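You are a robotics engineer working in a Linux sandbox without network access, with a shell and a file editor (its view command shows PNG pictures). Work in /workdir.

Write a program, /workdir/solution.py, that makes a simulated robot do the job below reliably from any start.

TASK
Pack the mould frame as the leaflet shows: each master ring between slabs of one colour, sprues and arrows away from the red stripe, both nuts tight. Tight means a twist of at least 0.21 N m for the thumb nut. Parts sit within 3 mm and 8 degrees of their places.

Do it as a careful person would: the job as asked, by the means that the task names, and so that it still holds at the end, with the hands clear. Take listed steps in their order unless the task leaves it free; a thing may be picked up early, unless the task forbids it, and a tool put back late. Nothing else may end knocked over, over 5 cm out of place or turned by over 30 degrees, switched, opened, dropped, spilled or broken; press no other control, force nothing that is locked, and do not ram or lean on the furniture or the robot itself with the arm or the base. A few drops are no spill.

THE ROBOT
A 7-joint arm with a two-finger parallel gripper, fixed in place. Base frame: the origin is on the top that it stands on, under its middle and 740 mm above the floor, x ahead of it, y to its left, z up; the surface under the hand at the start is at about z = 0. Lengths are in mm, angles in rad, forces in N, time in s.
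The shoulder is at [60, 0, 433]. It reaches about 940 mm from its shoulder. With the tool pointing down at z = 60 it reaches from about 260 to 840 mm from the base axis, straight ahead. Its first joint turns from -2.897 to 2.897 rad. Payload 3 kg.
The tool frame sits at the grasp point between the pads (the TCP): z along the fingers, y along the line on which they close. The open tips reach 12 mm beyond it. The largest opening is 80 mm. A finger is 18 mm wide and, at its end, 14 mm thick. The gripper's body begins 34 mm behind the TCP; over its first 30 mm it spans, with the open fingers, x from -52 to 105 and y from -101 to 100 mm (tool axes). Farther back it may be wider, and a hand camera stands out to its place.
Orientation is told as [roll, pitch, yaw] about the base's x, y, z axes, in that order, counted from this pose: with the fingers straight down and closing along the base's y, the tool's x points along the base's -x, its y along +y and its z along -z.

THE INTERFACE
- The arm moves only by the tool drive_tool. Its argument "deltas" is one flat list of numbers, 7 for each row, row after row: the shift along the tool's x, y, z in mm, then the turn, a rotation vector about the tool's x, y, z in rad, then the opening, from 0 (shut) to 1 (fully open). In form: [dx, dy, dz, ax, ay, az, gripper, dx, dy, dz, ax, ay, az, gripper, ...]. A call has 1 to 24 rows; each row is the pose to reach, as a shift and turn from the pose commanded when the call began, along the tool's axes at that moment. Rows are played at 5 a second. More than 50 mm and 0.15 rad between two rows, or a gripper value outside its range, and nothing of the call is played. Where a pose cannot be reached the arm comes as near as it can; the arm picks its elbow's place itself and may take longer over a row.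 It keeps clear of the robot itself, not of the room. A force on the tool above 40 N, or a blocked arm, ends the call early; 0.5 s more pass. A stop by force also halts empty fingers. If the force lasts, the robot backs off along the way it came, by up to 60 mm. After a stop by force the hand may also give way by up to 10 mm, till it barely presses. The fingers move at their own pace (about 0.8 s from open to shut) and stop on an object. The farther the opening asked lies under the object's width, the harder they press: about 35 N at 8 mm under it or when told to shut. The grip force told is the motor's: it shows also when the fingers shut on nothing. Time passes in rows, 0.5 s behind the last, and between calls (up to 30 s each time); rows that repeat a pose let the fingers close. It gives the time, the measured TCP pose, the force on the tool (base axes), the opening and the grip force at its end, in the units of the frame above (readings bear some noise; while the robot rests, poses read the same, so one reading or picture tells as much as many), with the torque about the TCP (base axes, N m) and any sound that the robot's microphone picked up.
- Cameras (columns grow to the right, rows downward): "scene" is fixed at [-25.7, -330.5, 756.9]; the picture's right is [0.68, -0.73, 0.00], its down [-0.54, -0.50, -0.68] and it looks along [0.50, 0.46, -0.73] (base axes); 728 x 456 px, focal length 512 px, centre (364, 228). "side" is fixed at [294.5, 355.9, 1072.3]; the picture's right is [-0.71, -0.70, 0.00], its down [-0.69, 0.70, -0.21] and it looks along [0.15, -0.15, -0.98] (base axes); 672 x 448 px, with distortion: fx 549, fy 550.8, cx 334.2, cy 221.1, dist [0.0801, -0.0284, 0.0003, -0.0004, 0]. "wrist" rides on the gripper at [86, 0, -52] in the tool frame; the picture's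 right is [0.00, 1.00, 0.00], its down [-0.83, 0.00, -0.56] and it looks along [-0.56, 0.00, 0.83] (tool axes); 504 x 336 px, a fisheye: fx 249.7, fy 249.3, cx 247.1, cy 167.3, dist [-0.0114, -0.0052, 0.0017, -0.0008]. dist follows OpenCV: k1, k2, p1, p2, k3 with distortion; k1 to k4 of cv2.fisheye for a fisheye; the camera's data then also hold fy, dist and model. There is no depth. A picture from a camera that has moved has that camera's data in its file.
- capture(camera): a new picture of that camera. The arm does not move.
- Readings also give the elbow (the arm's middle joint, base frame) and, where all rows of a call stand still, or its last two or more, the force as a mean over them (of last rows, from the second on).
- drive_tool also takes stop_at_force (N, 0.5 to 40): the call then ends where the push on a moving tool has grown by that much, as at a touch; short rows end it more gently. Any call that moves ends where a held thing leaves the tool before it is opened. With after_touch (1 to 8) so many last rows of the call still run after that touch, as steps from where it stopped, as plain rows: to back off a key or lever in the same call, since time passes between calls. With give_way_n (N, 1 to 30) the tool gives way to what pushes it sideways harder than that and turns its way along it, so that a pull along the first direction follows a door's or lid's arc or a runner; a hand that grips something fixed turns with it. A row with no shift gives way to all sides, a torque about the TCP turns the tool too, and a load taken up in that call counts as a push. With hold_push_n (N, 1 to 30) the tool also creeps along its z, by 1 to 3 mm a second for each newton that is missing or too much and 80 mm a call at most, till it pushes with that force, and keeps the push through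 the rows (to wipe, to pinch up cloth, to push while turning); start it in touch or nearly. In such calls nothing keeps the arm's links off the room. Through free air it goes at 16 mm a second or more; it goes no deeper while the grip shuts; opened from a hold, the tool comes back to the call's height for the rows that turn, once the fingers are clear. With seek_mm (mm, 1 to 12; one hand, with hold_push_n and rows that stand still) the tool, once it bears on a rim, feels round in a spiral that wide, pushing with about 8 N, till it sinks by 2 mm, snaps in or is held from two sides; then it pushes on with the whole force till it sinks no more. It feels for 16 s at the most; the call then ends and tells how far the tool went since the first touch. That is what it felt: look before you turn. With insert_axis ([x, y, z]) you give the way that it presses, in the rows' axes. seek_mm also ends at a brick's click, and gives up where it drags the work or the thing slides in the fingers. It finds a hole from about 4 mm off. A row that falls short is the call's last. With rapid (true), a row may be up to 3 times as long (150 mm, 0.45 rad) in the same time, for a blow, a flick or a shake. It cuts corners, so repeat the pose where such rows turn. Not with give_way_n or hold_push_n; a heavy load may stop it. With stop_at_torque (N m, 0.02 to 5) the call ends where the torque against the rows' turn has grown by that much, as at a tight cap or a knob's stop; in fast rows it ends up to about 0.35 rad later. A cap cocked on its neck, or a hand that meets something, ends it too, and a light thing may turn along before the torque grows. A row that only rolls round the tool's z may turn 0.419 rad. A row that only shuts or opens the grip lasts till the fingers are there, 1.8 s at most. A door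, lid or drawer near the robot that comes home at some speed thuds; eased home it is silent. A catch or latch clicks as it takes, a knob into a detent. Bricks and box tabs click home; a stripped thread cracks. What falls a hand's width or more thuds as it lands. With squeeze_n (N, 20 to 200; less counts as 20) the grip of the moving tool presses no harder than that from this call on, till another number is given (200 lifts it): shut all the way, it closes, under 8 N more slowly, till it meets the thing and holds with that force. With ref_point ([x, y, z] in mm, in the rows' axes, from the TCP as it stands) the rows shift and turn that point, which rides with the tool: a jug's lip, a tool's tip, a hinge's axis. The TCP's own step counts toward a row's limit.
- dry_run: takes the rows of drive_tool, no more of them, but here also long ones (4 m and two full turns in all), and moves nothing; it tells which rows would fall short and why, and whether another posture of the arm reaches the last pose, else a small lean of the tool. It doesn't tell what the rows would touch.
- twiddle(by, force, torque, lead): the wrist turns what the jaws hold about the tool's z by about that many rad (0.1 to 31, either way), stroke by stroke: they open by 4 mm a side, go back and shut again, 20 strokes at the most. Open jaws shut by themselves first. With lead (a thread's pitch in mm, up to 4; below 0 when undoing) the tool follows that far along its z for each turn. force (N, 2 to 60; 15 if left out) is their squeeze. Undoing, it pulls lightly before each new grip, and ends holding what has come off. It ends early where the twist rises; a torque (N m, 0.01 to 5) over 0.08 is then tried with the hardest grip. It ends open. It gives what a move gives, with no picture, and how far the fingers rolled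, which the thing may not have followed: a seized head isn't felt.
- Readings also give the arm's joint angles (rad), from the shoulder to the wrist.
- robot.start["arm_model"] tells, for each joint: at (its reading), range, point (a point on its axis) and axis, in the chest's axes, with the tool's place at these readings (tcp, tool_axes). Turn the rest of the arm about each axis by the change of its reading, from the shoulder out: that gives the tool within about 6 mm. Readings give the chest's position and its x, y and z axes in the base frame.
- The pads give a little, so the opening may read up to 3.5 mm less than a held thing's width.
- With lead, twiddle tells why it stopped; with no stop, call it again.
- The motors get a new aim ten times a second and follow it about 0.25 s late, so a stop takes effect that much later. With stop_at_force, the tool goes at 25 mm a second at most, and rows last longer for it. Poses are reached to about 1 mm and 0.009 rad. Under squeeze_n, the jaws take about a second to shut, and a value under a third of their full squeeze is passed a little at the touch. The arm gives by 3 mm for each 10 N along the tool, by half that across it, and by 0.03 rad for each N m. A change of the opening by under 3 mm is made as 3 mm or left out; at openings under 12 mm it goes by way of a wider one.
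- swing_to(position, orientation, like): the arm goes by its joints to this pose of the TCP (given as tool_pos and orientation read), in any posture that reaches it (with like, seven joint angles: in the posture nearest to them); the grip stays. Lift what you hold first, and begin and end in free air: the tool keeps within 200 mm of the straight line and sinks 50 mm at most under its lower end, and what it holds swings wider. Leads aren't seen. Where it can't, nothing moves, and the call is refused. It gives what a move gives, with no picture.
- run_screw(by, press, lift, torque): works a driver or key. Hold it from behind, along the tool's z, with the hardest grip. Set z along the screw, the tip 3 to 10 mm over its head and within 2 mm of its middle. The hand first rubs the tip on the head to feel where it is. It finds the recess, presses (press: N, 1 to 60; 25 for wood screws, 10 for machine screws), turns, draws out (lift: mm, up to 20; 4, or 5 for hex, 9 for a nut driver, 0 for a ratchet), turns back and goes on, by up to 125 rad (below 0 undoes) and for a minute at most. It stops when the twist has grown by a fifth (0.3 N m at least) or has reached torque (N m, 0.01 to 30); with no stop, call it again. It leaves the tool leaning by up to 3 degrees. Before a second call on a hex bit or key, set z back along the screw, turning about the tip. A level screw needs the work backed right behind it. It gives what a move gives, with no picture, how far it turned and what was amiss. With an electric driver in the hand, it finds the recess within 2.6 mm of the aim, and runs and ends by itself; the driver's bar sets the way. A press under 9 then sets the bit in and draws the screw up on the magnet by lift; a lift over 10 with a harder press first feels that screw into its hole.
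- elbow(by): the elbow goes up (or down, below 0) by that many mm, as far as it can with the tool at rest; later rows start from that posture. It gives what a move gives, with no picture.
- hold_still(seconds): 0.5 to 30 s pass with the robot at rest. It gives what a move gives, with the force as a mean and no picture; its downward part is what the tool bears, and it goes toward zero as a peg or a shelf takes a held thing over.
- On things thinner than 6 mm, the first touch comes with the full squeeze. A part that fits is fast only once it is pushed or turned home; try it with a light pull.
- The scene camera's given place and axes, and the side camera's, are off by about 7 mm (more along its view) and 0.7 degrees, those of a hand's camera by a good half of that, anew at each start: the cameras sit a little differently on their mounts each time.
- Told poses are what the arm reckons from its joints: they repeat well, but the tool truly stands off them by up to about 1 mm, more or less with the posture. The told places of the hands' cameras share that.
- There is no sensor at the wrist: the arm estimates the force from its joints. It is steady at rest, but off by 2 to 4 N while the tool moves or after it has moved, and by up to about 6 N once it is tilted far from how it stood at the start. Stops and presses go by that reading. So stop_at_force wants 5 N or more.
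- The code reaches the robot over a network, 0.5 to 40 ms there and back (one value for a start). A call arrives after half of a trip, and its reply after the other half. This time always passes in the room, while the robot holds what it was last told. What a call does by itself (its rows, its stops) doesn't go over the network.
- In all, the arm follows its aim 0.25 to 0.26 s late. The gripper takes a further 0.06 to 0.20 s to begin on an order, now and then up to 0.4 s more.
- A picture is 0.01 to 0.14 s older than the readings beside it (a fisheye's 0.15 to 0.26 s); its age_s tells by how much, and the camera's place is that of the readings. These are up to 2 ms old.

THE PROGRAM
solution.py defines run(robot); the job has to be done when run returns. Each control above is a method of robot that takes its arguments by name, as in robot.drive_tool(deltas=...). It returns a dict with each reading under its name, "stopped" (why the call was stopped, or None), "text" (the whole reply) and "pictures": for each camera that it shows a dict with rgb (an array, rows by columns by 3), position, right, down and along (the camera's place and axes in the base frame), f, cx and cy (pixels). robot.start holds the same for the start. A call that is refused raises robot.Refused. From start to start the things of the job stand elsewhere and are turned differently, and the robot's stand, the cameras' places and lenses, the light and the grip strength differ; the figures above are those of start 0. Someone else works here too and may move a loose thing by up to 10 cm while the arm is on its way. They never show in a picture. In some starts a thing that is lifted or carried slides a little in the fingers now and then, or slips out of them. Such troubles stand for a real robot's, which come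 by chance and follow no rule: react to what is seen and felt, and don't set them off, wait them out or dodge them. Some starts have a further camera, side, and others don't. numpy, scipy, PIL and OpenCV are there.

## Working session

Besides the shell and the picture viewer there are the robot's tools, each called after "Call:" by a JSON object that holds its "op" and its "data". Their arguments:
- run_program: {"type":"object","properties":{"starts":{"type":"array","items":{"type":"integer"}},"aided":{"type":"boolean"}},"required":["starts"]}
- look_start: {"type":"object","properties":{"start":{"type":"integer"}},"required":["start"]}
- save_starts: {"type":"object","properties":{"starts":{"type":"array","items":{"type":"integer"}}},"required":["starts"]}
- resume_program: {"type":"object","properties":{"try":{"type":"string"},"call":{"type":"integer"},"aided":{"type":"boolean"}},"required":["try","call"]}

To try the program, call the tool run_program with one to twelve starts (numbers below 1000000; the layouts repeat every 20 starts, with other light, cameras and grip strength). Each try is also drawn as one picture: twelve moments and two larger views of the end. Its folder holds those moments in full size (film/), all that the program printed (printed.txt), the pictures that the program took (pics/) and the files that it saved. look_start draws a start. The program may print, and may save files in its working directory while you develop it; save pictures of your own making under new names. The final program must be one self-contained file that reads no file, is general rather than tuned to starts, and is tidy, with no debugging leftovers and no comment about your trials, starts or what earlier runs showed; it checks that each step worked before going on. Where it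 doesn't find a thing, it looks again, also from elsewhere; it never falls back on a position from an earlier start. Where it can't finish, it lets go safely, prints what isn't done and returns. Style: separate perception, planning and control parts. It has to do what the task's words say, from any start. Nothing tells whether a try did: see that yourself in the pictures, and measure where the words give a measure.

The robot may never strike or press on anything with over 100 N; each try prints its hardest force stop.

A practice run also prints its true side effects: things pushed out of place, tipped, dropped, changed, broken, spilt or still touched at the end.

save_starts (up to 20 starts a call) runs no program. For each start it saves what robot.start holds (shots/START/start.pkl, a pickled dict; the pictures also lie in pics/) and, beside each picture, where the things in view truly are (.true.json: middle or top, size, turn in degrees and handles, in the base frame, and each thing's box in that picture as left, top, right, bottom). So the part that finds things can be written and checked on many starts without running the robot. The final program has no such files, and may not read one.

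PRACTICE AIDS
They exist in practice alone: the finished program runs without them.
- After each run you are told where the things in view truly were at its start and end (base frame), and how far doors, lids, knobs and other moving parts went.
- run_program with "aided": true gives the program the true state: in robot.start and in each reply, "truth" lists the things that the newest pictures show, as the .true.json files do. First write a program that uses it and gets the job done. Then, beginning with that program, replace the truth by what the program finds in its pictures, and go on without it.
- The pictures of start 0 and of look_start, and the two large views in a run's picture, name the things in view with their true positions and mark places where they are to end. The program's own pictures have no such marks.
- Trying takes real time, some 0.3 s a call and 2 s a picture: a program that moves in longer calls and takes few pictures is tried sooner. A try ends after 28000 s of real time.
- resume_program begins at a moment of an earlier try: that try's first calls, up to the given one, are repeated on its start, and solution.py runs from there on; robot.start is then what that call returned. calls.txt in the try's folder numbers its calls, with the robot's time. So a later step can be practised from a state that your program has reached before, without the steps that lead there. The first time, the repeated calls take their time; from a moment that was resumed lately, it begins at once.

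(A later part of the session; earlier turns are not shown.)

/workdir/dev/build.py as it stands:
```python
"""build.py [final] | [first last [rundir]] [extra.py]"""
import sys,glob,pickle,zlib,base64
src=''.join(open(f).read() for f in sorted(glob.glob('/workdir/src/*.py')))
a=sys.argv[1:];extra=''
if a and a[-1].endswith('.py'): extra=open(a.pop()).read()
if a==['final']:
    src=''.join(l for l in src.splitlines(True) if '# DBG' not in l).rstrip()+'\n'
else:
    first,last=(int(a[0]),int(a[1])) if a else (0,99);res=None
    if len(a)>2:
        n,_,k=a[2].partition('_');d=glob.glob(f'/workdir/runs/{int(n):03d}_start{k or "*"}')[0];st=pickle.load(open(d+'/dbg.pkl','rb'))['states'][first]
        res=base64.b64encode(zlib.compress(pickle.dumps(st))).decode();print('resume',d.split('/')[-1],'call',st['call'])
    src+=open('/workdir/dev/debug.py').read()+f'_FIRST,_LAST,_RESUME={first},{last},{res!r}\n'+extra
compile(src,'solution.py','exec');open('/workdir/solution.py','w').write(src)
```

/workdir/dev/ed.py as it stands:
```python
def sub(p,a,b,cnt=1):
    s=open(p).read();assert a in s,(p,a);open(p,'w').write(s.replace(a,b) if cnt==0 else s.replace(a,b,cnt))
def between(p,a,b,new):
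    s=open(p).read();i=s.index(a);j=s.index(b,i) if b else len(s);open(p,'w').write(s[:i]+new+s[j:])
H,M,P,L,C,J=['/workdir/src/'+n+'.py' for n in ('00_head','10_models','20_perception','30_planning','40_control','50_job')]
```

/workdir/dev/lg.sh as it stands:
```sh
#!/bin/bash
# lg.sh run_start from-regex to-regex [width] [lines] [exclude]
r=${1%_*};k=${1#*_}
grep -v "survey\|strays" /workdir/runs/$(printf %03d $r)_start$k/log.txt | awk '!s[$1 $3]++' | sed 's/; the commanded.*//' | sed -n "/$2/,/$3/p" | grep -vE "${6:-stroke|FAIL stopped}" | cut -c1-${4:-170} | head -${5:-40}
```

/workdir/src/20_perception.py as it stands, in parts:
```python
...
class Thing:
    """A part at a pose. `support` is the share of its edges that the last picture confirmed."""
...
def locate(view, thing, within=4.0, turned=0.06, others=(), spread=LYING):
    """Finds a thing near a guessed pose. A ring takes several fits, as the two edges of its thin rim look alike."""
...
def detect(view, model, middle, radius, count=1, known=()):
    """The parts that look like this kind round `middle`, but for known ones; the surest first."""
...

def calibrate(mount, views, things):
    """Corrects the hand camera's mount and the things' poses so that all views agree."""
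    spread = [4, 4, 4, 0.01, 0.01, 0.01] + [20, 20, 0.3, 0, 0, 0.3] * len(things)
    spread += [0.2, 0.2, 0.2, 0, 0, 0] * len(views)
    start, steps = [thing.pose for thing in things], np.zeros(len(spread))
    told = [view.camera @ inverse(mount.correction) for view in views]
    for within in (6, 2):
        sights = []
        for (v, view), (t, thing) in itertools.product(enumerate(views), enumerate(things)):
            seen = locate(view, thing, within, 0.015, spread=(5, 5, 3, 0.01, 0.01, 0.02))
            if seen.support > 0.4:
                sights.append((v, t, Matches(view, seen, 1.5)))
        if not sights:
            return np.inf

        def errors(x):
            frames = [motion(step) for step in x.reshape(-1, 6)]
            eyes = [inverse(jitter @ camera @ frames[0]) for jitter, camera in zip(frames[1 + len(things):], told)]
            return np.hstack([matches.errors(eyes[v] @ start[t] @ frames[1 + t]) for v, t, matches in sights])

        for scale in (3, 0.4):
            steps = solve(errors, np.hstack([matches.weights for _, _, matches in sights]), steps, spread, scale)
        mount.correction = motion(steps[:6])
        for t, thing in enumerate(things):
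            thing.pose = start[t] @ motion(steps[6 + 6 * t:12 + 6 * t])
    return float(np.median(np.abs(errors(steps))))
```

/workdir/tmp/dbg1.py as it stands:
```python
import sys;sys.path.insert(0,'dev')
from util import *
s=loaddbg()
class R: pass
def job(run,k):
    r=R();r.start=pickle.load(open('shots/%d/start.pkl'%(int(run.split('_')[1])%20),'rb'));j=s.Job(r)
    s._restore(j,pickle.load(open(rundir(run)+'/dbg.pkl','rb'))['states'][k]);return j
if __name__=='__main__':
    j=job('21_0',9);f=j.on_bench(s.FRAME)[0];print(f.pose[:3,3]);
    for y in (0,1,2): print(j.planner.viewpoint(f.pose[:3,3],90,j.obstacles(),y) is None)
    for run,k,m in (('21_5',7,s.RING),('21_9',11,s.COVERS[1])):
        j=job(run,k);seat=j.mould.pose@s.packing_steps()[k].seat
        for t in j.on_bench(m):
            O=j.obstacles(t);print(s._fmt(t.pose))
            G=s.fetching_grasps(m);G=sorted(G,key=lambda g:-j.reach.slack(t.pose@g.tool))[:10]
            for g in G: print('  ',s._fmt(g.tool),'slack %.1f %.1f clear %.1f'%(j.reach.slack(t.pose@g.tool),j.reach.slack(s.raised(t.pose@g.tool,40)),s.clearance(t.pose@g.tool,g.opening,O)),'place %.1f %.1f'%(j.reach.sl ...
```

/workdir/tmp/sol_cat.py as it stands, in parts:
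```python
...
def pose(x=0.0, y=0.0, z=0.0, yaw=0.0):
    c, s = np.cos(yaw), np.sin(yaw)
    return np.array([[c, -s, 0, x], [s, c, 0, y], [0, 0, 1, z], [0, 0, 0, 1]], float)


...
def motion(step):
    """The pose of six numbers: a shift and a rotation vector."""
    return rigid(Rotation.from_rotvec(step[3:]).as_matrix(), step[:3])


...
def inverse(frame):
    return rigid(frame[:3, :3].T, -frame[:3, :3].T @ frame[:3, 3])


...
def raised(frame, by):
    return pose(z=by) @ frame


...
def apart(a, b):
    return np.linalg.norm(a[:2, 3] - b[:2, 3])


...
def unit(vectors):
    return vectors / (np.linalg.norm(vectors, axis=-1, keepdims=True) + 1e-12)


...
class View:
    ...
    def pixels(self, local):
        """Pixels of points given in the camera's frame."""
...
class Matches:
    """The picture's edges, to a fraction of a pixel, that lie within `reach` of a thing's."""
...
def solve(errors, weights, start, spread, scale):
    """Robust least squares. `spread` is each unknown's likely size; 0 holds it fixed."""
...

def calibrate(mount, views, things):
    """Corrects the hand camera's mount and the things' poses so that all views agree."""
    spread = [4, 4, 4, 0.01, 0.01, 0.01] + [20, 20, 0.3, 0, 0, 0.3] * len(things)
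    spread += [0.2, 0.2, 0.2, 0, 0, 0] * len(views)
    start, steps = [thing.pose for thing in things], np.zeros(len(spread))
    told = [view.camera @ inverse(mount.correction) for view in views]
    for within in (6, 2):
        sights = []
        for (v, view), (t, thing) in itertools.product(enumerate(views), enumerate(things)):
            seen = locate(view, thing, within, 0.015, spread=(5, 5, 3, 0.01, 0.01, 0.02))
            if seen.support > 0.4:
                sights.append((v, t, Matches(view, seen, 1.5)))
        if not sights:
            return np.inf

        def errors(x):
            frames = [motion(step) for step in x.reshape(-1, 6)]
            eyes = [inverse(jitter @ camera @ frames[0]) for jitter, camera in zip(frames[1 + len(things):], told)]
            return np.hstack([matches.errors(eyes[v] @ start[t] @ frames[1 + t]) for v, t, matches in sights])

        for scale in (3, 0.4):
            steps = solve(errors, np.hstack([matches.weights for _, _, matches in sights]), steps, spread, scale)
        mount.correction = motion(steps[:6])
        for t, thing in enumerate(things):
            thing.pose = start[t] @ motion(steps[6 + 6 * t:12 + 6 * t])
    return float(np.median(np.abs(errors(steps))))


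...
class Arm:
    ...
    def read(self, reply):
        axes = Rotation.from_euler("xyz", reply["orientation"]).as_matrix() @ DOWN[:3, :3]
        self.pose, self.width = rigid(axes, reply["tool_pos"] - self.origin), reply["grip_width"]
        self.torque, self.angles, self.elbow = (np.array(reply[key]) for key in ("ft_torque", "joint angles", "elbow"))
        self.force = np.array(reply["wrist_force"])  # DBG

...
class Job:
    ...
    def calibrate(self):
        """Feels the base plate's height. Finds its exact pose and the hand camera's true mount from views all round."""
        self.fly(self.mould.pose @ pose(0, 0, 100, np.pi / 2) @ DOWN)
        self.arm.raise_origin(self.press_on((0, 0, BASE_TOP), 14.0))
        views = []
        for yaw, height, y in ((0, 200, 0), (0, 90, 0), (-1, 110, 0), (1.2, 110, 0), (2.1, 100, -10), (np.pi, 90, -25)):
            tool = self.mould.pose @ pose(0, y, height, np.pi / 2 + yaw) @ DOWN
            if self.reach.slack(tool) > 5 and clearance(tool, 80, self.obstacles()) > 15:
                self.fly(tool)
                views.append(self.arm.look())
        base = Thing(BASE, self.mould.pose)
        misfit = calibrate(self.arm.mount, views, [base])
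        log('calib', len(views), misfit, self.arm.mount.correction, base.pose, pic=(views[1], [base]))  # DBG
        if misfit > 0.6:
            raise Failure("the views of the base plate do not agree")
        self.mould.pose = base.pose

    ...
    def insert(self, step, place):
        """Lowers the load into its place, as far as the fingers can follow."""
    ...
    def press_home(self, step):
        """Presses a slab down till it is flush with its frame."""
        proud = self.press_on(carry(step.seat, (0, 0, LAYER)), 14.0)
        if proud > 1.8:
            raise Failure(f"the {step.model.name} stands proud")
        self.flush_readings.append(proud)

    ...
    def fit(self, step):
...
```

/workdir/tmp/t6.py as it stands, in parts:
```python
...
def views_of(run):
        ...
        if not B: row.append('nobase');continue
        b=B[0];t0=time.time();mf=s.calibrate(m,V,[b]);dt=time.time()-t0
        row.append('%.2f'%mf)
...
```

```bash
cd /workdir && cat > tmp/t7.py <<'E'
from t6 import *
import inspect
src=open('src/20_perception.py').read();src=src[src.index('def calibrate'):]
variants={'old':src,'10,5,2':src.replace('(6, 2)','(10, 5, 2)'),'12,6,4,2':src.replace('(6, 2)','(12, 6, 4, 2)'),'12,6,4,2 .25':src.replace('(6, 2)','(12, 6, 4, 2)').replace('seen.support > 0.4','seen.support > 0.25')}
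variants['z']=src.replace('(6, 2)','(10, 5, 2)').replace('''seen = locate(view, thing, within, 0.015, spread=(5, 5, 3, 0.01, 0.01, 0.02))''','''seen = max((locate(view, Thing(thing.model, raised(thing.pose, z)), within, 0.015, spread=(5, 5, 3, 0.01, 0.01, 0.02)) for z in (-0.7*within, 0, 0.7*within)), key=lambda f: f.support)''')
F={}
for k,x in variants.items(): exec(x,s.__dict__);F[k]=s.calibrate
for run in sys.argv[1:]:
    top,V,base=views_of(run);m=top.mount;m.correction=np.eye(4);b=s.detect(top,s.BASE,base.pose[:,3],100)[0]
    for _ in range(3): F['old'](m,V,[b])
    good,gb=m.correction.copy(),b.pose.copy()
    for k,f in F.items():
        rng=np.random.default_rng(2);row=[]
        for trial in range(12):
            m.correction=good@s.motion(np.r_[s.unit(rng.normal(size=3)*[1,1,2])*(9+trial*.7),rng.normal(size=3)*.007])
            B=s.detect(top,s.BASE,base.pose[:,3],100);sh=rng.normal(size=2)*1.5
            if not B: row.append('nobase');continue
            b=B[0];b.pose=s.pose(*sh)@b.pose;t0=time.time();mf=f(m,V,[b]);dt=time.time()-t0
            e=s.apart(b.pose,gb);row.append('%.2f'%mf+('!%.1f'%e if e>.5 else ''))
        print(run,k.ljust(13),' '.join(row),'%.1fs'%dt)
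E
python3 tmp/t7.py 63_388 63_3083 & python3 tmp/t7.py 60_3097 63_4014 > tmp/o.txt; wait; cat tmp/o.txt
```

```text
63_388 old           0.18 0.18 0.18 0.17 0.19!6.0 0.16 0.16!0.9 0.19!10.3 0.17 0.20!0.8 0.28!7.3 0.64!1.1 0.7s
63_388 10,5,2        0.17 0.17 0.17 0.17 0.17 0.17 0.17 0.17 0.17 0.17 0.65!8.8 0.71!2.6 0.8s
63_388 12,6,4,2      0.17 0.17 0.17 0.17 0.17 0.17 0.17 0.17 0.17 0.17 0.58!12.6 0.73!1.4 1.5s
63_388 12,6,4,2 .25  0.17 0.17 0.17 0.17 0.17 0.17 0.18 0.17 0.17 0.17 0.35!2.9 0.73!1.4 1.5s
63_388 z             0.17 0.17 0.18 0.17 0.17 0.18 0.17 0.17 0.18 0.17 0.18 0.17 3.4s
63_3083 old           0.22 0.23!0.5 0.22 0.22 0.22 0.22 0.23 0.22 0.22 0.22 0.30!3.5 0.40!3.7 0.5s
63_3083 10,5,2        0.22 0.22 0.22 0.22 0.22 0.22 0.21 0.22 0.22 0.21 0.22 0.22 1.1s
63_3083 12,6,4,2      0.22 0.22 0.22 0.21 0.21 0.22 0.22 0.22 0.22 0.22 0.24 0.22 1.3s
63_3083 12,6,4,2 .25  0.22 0.22 0.22 0.21 0.21 0.22 0.22 0.22 0.22 0.22 0.23!0.6 0.59!1.6 1.3s
63_3083 z             0.22 0.22 0.21 0.22 0.22 0.22 0.22 0.22 0.22 0.22 0.22 0.22 3.2s
60_3097 old           0.23 0.23 0.22 0.23 0.23 0.19 0.23 0.18!5.7 0.23 0.19!0.8 0.23 0.19 0.5s
60_3097 10,5,2        0.23 0.23 0.23 0.23 0.23 0.23 0.23 0.23 0.23 0.23 0.23 0.24 1.4s
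60_3097 12,6,4,2      0.23 0.23 0.23 0.23 0.23 0.23 0.23 0.23 0.23 0.23 0.23 0.23 2.0s
60_3097 12,6,4,2 .25  0.23 0.23 0.23 0.23 0.23 0.23 0.23 0.23 0.23 0.23 0.23 0.23 1.9s
60_3097 z             0.23 0.23 0.23 0.23 0.23 0.23 0.23 0.23 0.23 0.23 0.22 0.23 2.4s
63_4014 old           0.17 0.17 0.17 0.17 0.17 0.17 0.17 0.16!7.0 0.17 0.16!1.2 0.23!1.9 0.51!2.2 0.4s
63_4014 10,5,2        0.17 0.17 0.17 0.17 0.17 0.17 0.17 0.17 0.17 0.17 0.17 0.17 1.0s
63_4014 12,6,4,2      0.17 0.17 0.17 0.17 0.17 0.17 0.17 0.17 0.17 0.17 0.17 0.17 1.2s
63_4014 12,6,4,2 .25  0.17 0.17 0.17 0.17 0.17 0.17 0.17 0.17 0.17 0.17 0.17 0.17 1.3s
63_4014 z             0.17 0.17 0.17 0.17 0.17 0.17 0.17 0.17 0.17 0.17 0.17 0.17 2.1s
```

```bash
cd /workdir && cat > tmp/e6.py <<'E'
import sys;sys.path.insert(0,'dev')
from ed import *
between(P,'def calibrate(mount',None,'''def calibrate(mount, views, thing):
    """Corrects the hand camera's mount and a thing's pose so that all views agree. Gives the misfit in pixels."""
    def errors(x):
        correction, shift, *jitters = (motion(step) for step in x.reshape(-1, 6))
        eyes = [inverse(jitter @ camera @ correction) for jitter, camera in zip(jitters, told)]
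        return np.hstack([matches.errors(eyes[k] @ start @ shift) for k, matches in sights])

    spread = [4, 4, 4, 0.01, 0.01, 0.01] + [20, 20, 0.3, 0, 0, 0.3] + [0.2, 0.2, 0.2, 0, 0, 0] * len(views)
    start, steps = thing.pose, np.zeros(len(spread))
    told = [view.camera @ inverse(mount.correction) for view in views]
    for within in (10, 5, 2):
        guessed, sights = [Thing(thing.model, raised(thing.pose, share * within)) for share in (-0.7, 0, 0.7)], []
        for k, view in enumerate(views):
            fits = (locate(view, guess, within, 0.015, spread=(5, 5, 3, 0.01, 0.01, 0.02)) for guess in guessed)
            seen = max(fits, key=lambda fit: fit.support)
            if seen.support > 0.4:
                sights.append((k, Matches(view, seen, 1.5)))
        if len(sights) < 3:
            return np.inf
        for scale in (3, 0.4):
            steps = solve(errors, np.hstack([matches.weights for _, matches in sights]), steps, spread, scale)
        mount.correction, thing.pose = motion(steps[:6]), start @ motion(steps[6:12])
    return float(np.median(np.abs(errors(steps))))


''')
sub(J,'calibrate(self.arm.mount, views, [base])','calibrate(self.arm.mount, views, base)')
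sub(J,'if misfit > 0.6:','if misfit > 0.35:')
sub(J,'if proud > 1.8:','if proud > 1.5:')
E
python3 tmp/e6.py; sed -i 's/s.calibrate(m,V,\[b\])/s.calibrate(m,V,b)/g' tmp/t6.py; python3 tmp/t6.py 63_388 63_3083 63_4005 63_4002 & python3 tmp/t6.py 60_3097 60_2004 59_3081 59_3019 > tmp/o.txt; wait; cat tmp/o.txt; grep -h " calib " runs/063_*/log.txt | cut -c1-110; dev/lg.sh 63_3083 "HOOK" "step 9" 170 60 "survey|inhand|mould \[.*\] 0.[0-9]* 0.[0-9]*$|caught|align"
```

```text
63_388 0.17 (0.17 [5.00 0.19 -9.46|5 8 -3]) 0.17 0.18 0.18 0.17 0.17 0.17 2.1s
63_3083 0.22 (0.21 [-0.32 -4.59 4.17|6 4 -3]) 0.22 0.21 inf 0.22 0.22 0.22 2.3s
63_4005 0.18 (0.18 [0.98 -3.09 4.53|5 2 1]) 0.18 0.18 0.18 0.18 0.18 0.18 2.7s
63_4002 0.21 (0.22 [0.10 -1.40 -1.19|-4 3 6]) 0.22 0.21 0.22 0.22 0.21 0.21 2.6s
60_3097 0.23 (0.23 [-3.73 2.21 9.14|-1 7 4]) 0.23 0.23 0.23 0.23 0.23 0.23 2.4s
60_2004 0.18 (0.18 [-1.54 0.62 3.02|-1 6 -2]) 0.18 0.18 0.18 0.18 0.18 0.18 2.6s
59_3081 0.16 (0.16 [1.19 -0.60 3.63|-8 -1 -6]) 0.16 0.16 0.16 0.16 0.16 0.16 2.2s
59_3019 0.20 (0.20 [-0.19 -2.17 -5.05|1 7 -4]) 0.19 0.20 0.19 0.20 0.19 0.20 1.9s
32 42s calib 5 0.22 [-0.33 -4.63 4.23|6 4 -3] [459.8 -243.7 0.0|yaw 179.9 tilt 0.0] #0
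39 56s calib 5 0.40 [3.75 0.46 -3.84|8 11 -10] [245.9 458.4 -0.0|yaw -89.4 tilt 0.0] #0
32 41s calib 5 0.17 [0.21 -4.48 -4.54|-7 8 6] [498.0 152.6 -0.0|yaw -135.2 tilt 0.0] #0
31 40s calib 5 0.17 [4.21 1.50 5.55|-8 8 1] [498.1 152.5 0.0|yaw -134.8 tilt 0.0] #0
31 40s calib 5 0.22 [0.09 -1.43 -1.20|-4 3 6] [532.8 117.2 -0.0|yaw -134.9 tilt 0.0] #0
32 43s calib 5 0.18 [0.98 -3.13 4.58|5 2 1] [459.7 -243.8 0.0|yaw 179.9 tilt 0.0] #0
31 42s calib 5 0.17 [1.24 -3.29 2.67|0 10 7] [459.5 -244.4 0.0|yaw 180.0 tilt 0.0] #0
32 42s calib 5 0.17 [1.19 -3.73 -5.34|-4 2 -0] [498.2 153.0 -0.0|yaw -134.9 tilt 0.0] #0
31 39s calib 5 0.17 [1.03 2.60 -3.28|-3 5 0] [532.7 117.9 -0.0|yaw -134.9 tilt 0.0] #0
31 39s calib 5 0.17 [0.08 3.92 -4.46|-12 5 1] [533.2 117.7 -0.0|yaw -135.3 tilt 0.0] #0
31 41s calib 5 0.20 [-2.25 0.62 5.85|-5 3 -0] [459.8 -243.7 0.0|yaw 179.8 tilt 0.0] #0
31 40s calib 5 0.17 [-0.31 -2.10 -0.48|2 6 -1] [497.6 153.2 0.0|yaw -135.1 tilt 0.0] #0
347 504s HOOK 0.25
355 520s sunk 0.04 (0.20 0.00 -0.40)
361 527s placed [-0.24 -0.18 0.19|5 2 196] 0.61 0.73 #66
361 527s FAIL the master ring does not sit in its place
362 527s recover 79.50 [465.6 -257.9 100.3|yaw -75.6 tilt 179.9] #67
372 539s stray master ring [462.0 -234.0 22.0|yaw -165.5 tilt 17.7] 0.52 0.68 0.29 0.54 #68
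375 554s confirm master ring [0.44 0.14 0.15|-13 -2 42] 0.57 0.55 #74
375 554s follow master ring []
375 554s drag [461.5 -234.2 22.0|yaw -162.9 tilt 17.7] [464.4 -226.1 43.8|yaw -0.0 tilt 180.0] [473.5 -259.9 43.8|yaw -0.0 tilt 180.0]
380 574s !! drive_tool stopped in row 9: the force on the tool changed by as much as was asked
380 574s FAIL stopped in row 9: the force on the tool changed by as much as was asked
381 574s recover 0.00 [473.2 -256.9 45.7|yaw -0.2 tilt 179.7] #75
392 590s stray master ring [459.3 -237.1 22.9|yaw -167.5 tilt 0.0] 0.56 0.80 0.34 0.66 #76
395 604s confirm master ring [-0.42 -0.44 0.00|0 -0 -0] 0.59 0.72 #82
395 604s fetch [0.0 0.0 17.5|yaw -90.0 tilt 180.0] [459.6 -236.6 22.9|yaw -167.5 tilt 0.0] [459.6 -128.6 0.0|yaw -167.5 tilt 0.0] tools [459.6 -236.6 40.4|yaw 102.5 tilt 
398 611s confirm master ring [0.32 1.85 -0.00|-0 0 6] 0.39 0.41 #83
401 615s shut 21.80 [0.22 -0.16 -0.13|1 3 15] 0.31 #84
417 636s confirm master ring [('master ring', '[0.68 -1.03 -0.00|0 0 14]', '0.76', '0.92')] #85
417 636s grasp 3.49 [0.0 0.0 13.8|yaw 90.0 tilt 180.0]
420 641s confirm master ring [-0.43 0.17 0.00|0 0 21] 0.77 0.80 #86
423 645s shut 22.00 [-0.23 -0.05 -0.30|1 -2 -13] 0.72 #87
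430 654s sunk 0.40 (-2.40 1.90 -0.50)
436 659s placed [0.53 2.52 -0.08|-2 0 10] 0.68 0.63 #89
436 659s FAIL the master ring does not sit in its place
437 659s recover 80.00 [459.1 -258.4 99.9|yaw -90.3 tilt 179.9] #90
447 671s stray master ring [459.0 -237.1 23.7|yaw -178.9 tilt 0.0] 0.58 0.74 0.32 0.58 #91
448 682s == step 8 master ring real 1221
451 687s confirm master ring [('master ring', '[-0.07 0.14 0.00|0 0 11]', '0.87', '0.90')] #97
451 687s grasp 6.32 [0.0 0.0 13.8|yaw 72.8 tilt 180.0]
454 692s confirm master ring [0.08 -0.09 0.00|0 0 23] 0.75 0.84 #98
457 696s shut 21.80 [-0.54 -0.08 0.34|0 -2 0] 0.51 #99
459 699s !! drive_tool stopped in row 12: the held thing left the tool
459 699s FAIL stopped in row 12: the held thing left the tool
460 699s recover 0.00 [410.9 -166.2 51.6|yaw 87.1 tilt 179.7] #100
472 713s stray master ring [411.6 -161.3 0.0|yaw 27.0 tilt 0.0] 0.59 0.56 0.60 0.76 #101
475 730s confirm master ring [('master ring', '[-0.23 0.10 -0.00|-0 0 -39]', '0.54', '0.73')] #107
475 730s grasp 4.78 [0.0 0.0 13.8|yaw 72.8 tilt 180.0]
478 735s confirm master ring [0.12 0.30 0.00|0 0 29] 0.59 0.58 #108
481 739s shut 21.80 [-0.74 -0.25 0.00|2 -1 -5] 0.46 #109
492 757s sunk -0.20 (-0.80 0.70 1.40)
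498 764s placed [-0.37 -0.23 -0.22|-1 1 16] 0.89 0.82 #111
498 764s == step 9 window frame real 1287
```

```bash
cd /workdir && python3 dev/build.py final && cp solution.py tmp/solution_safe_v11.py && cp -r src tmp/src_v11 && python3 dev/build.py
```

```text
(no output)
```

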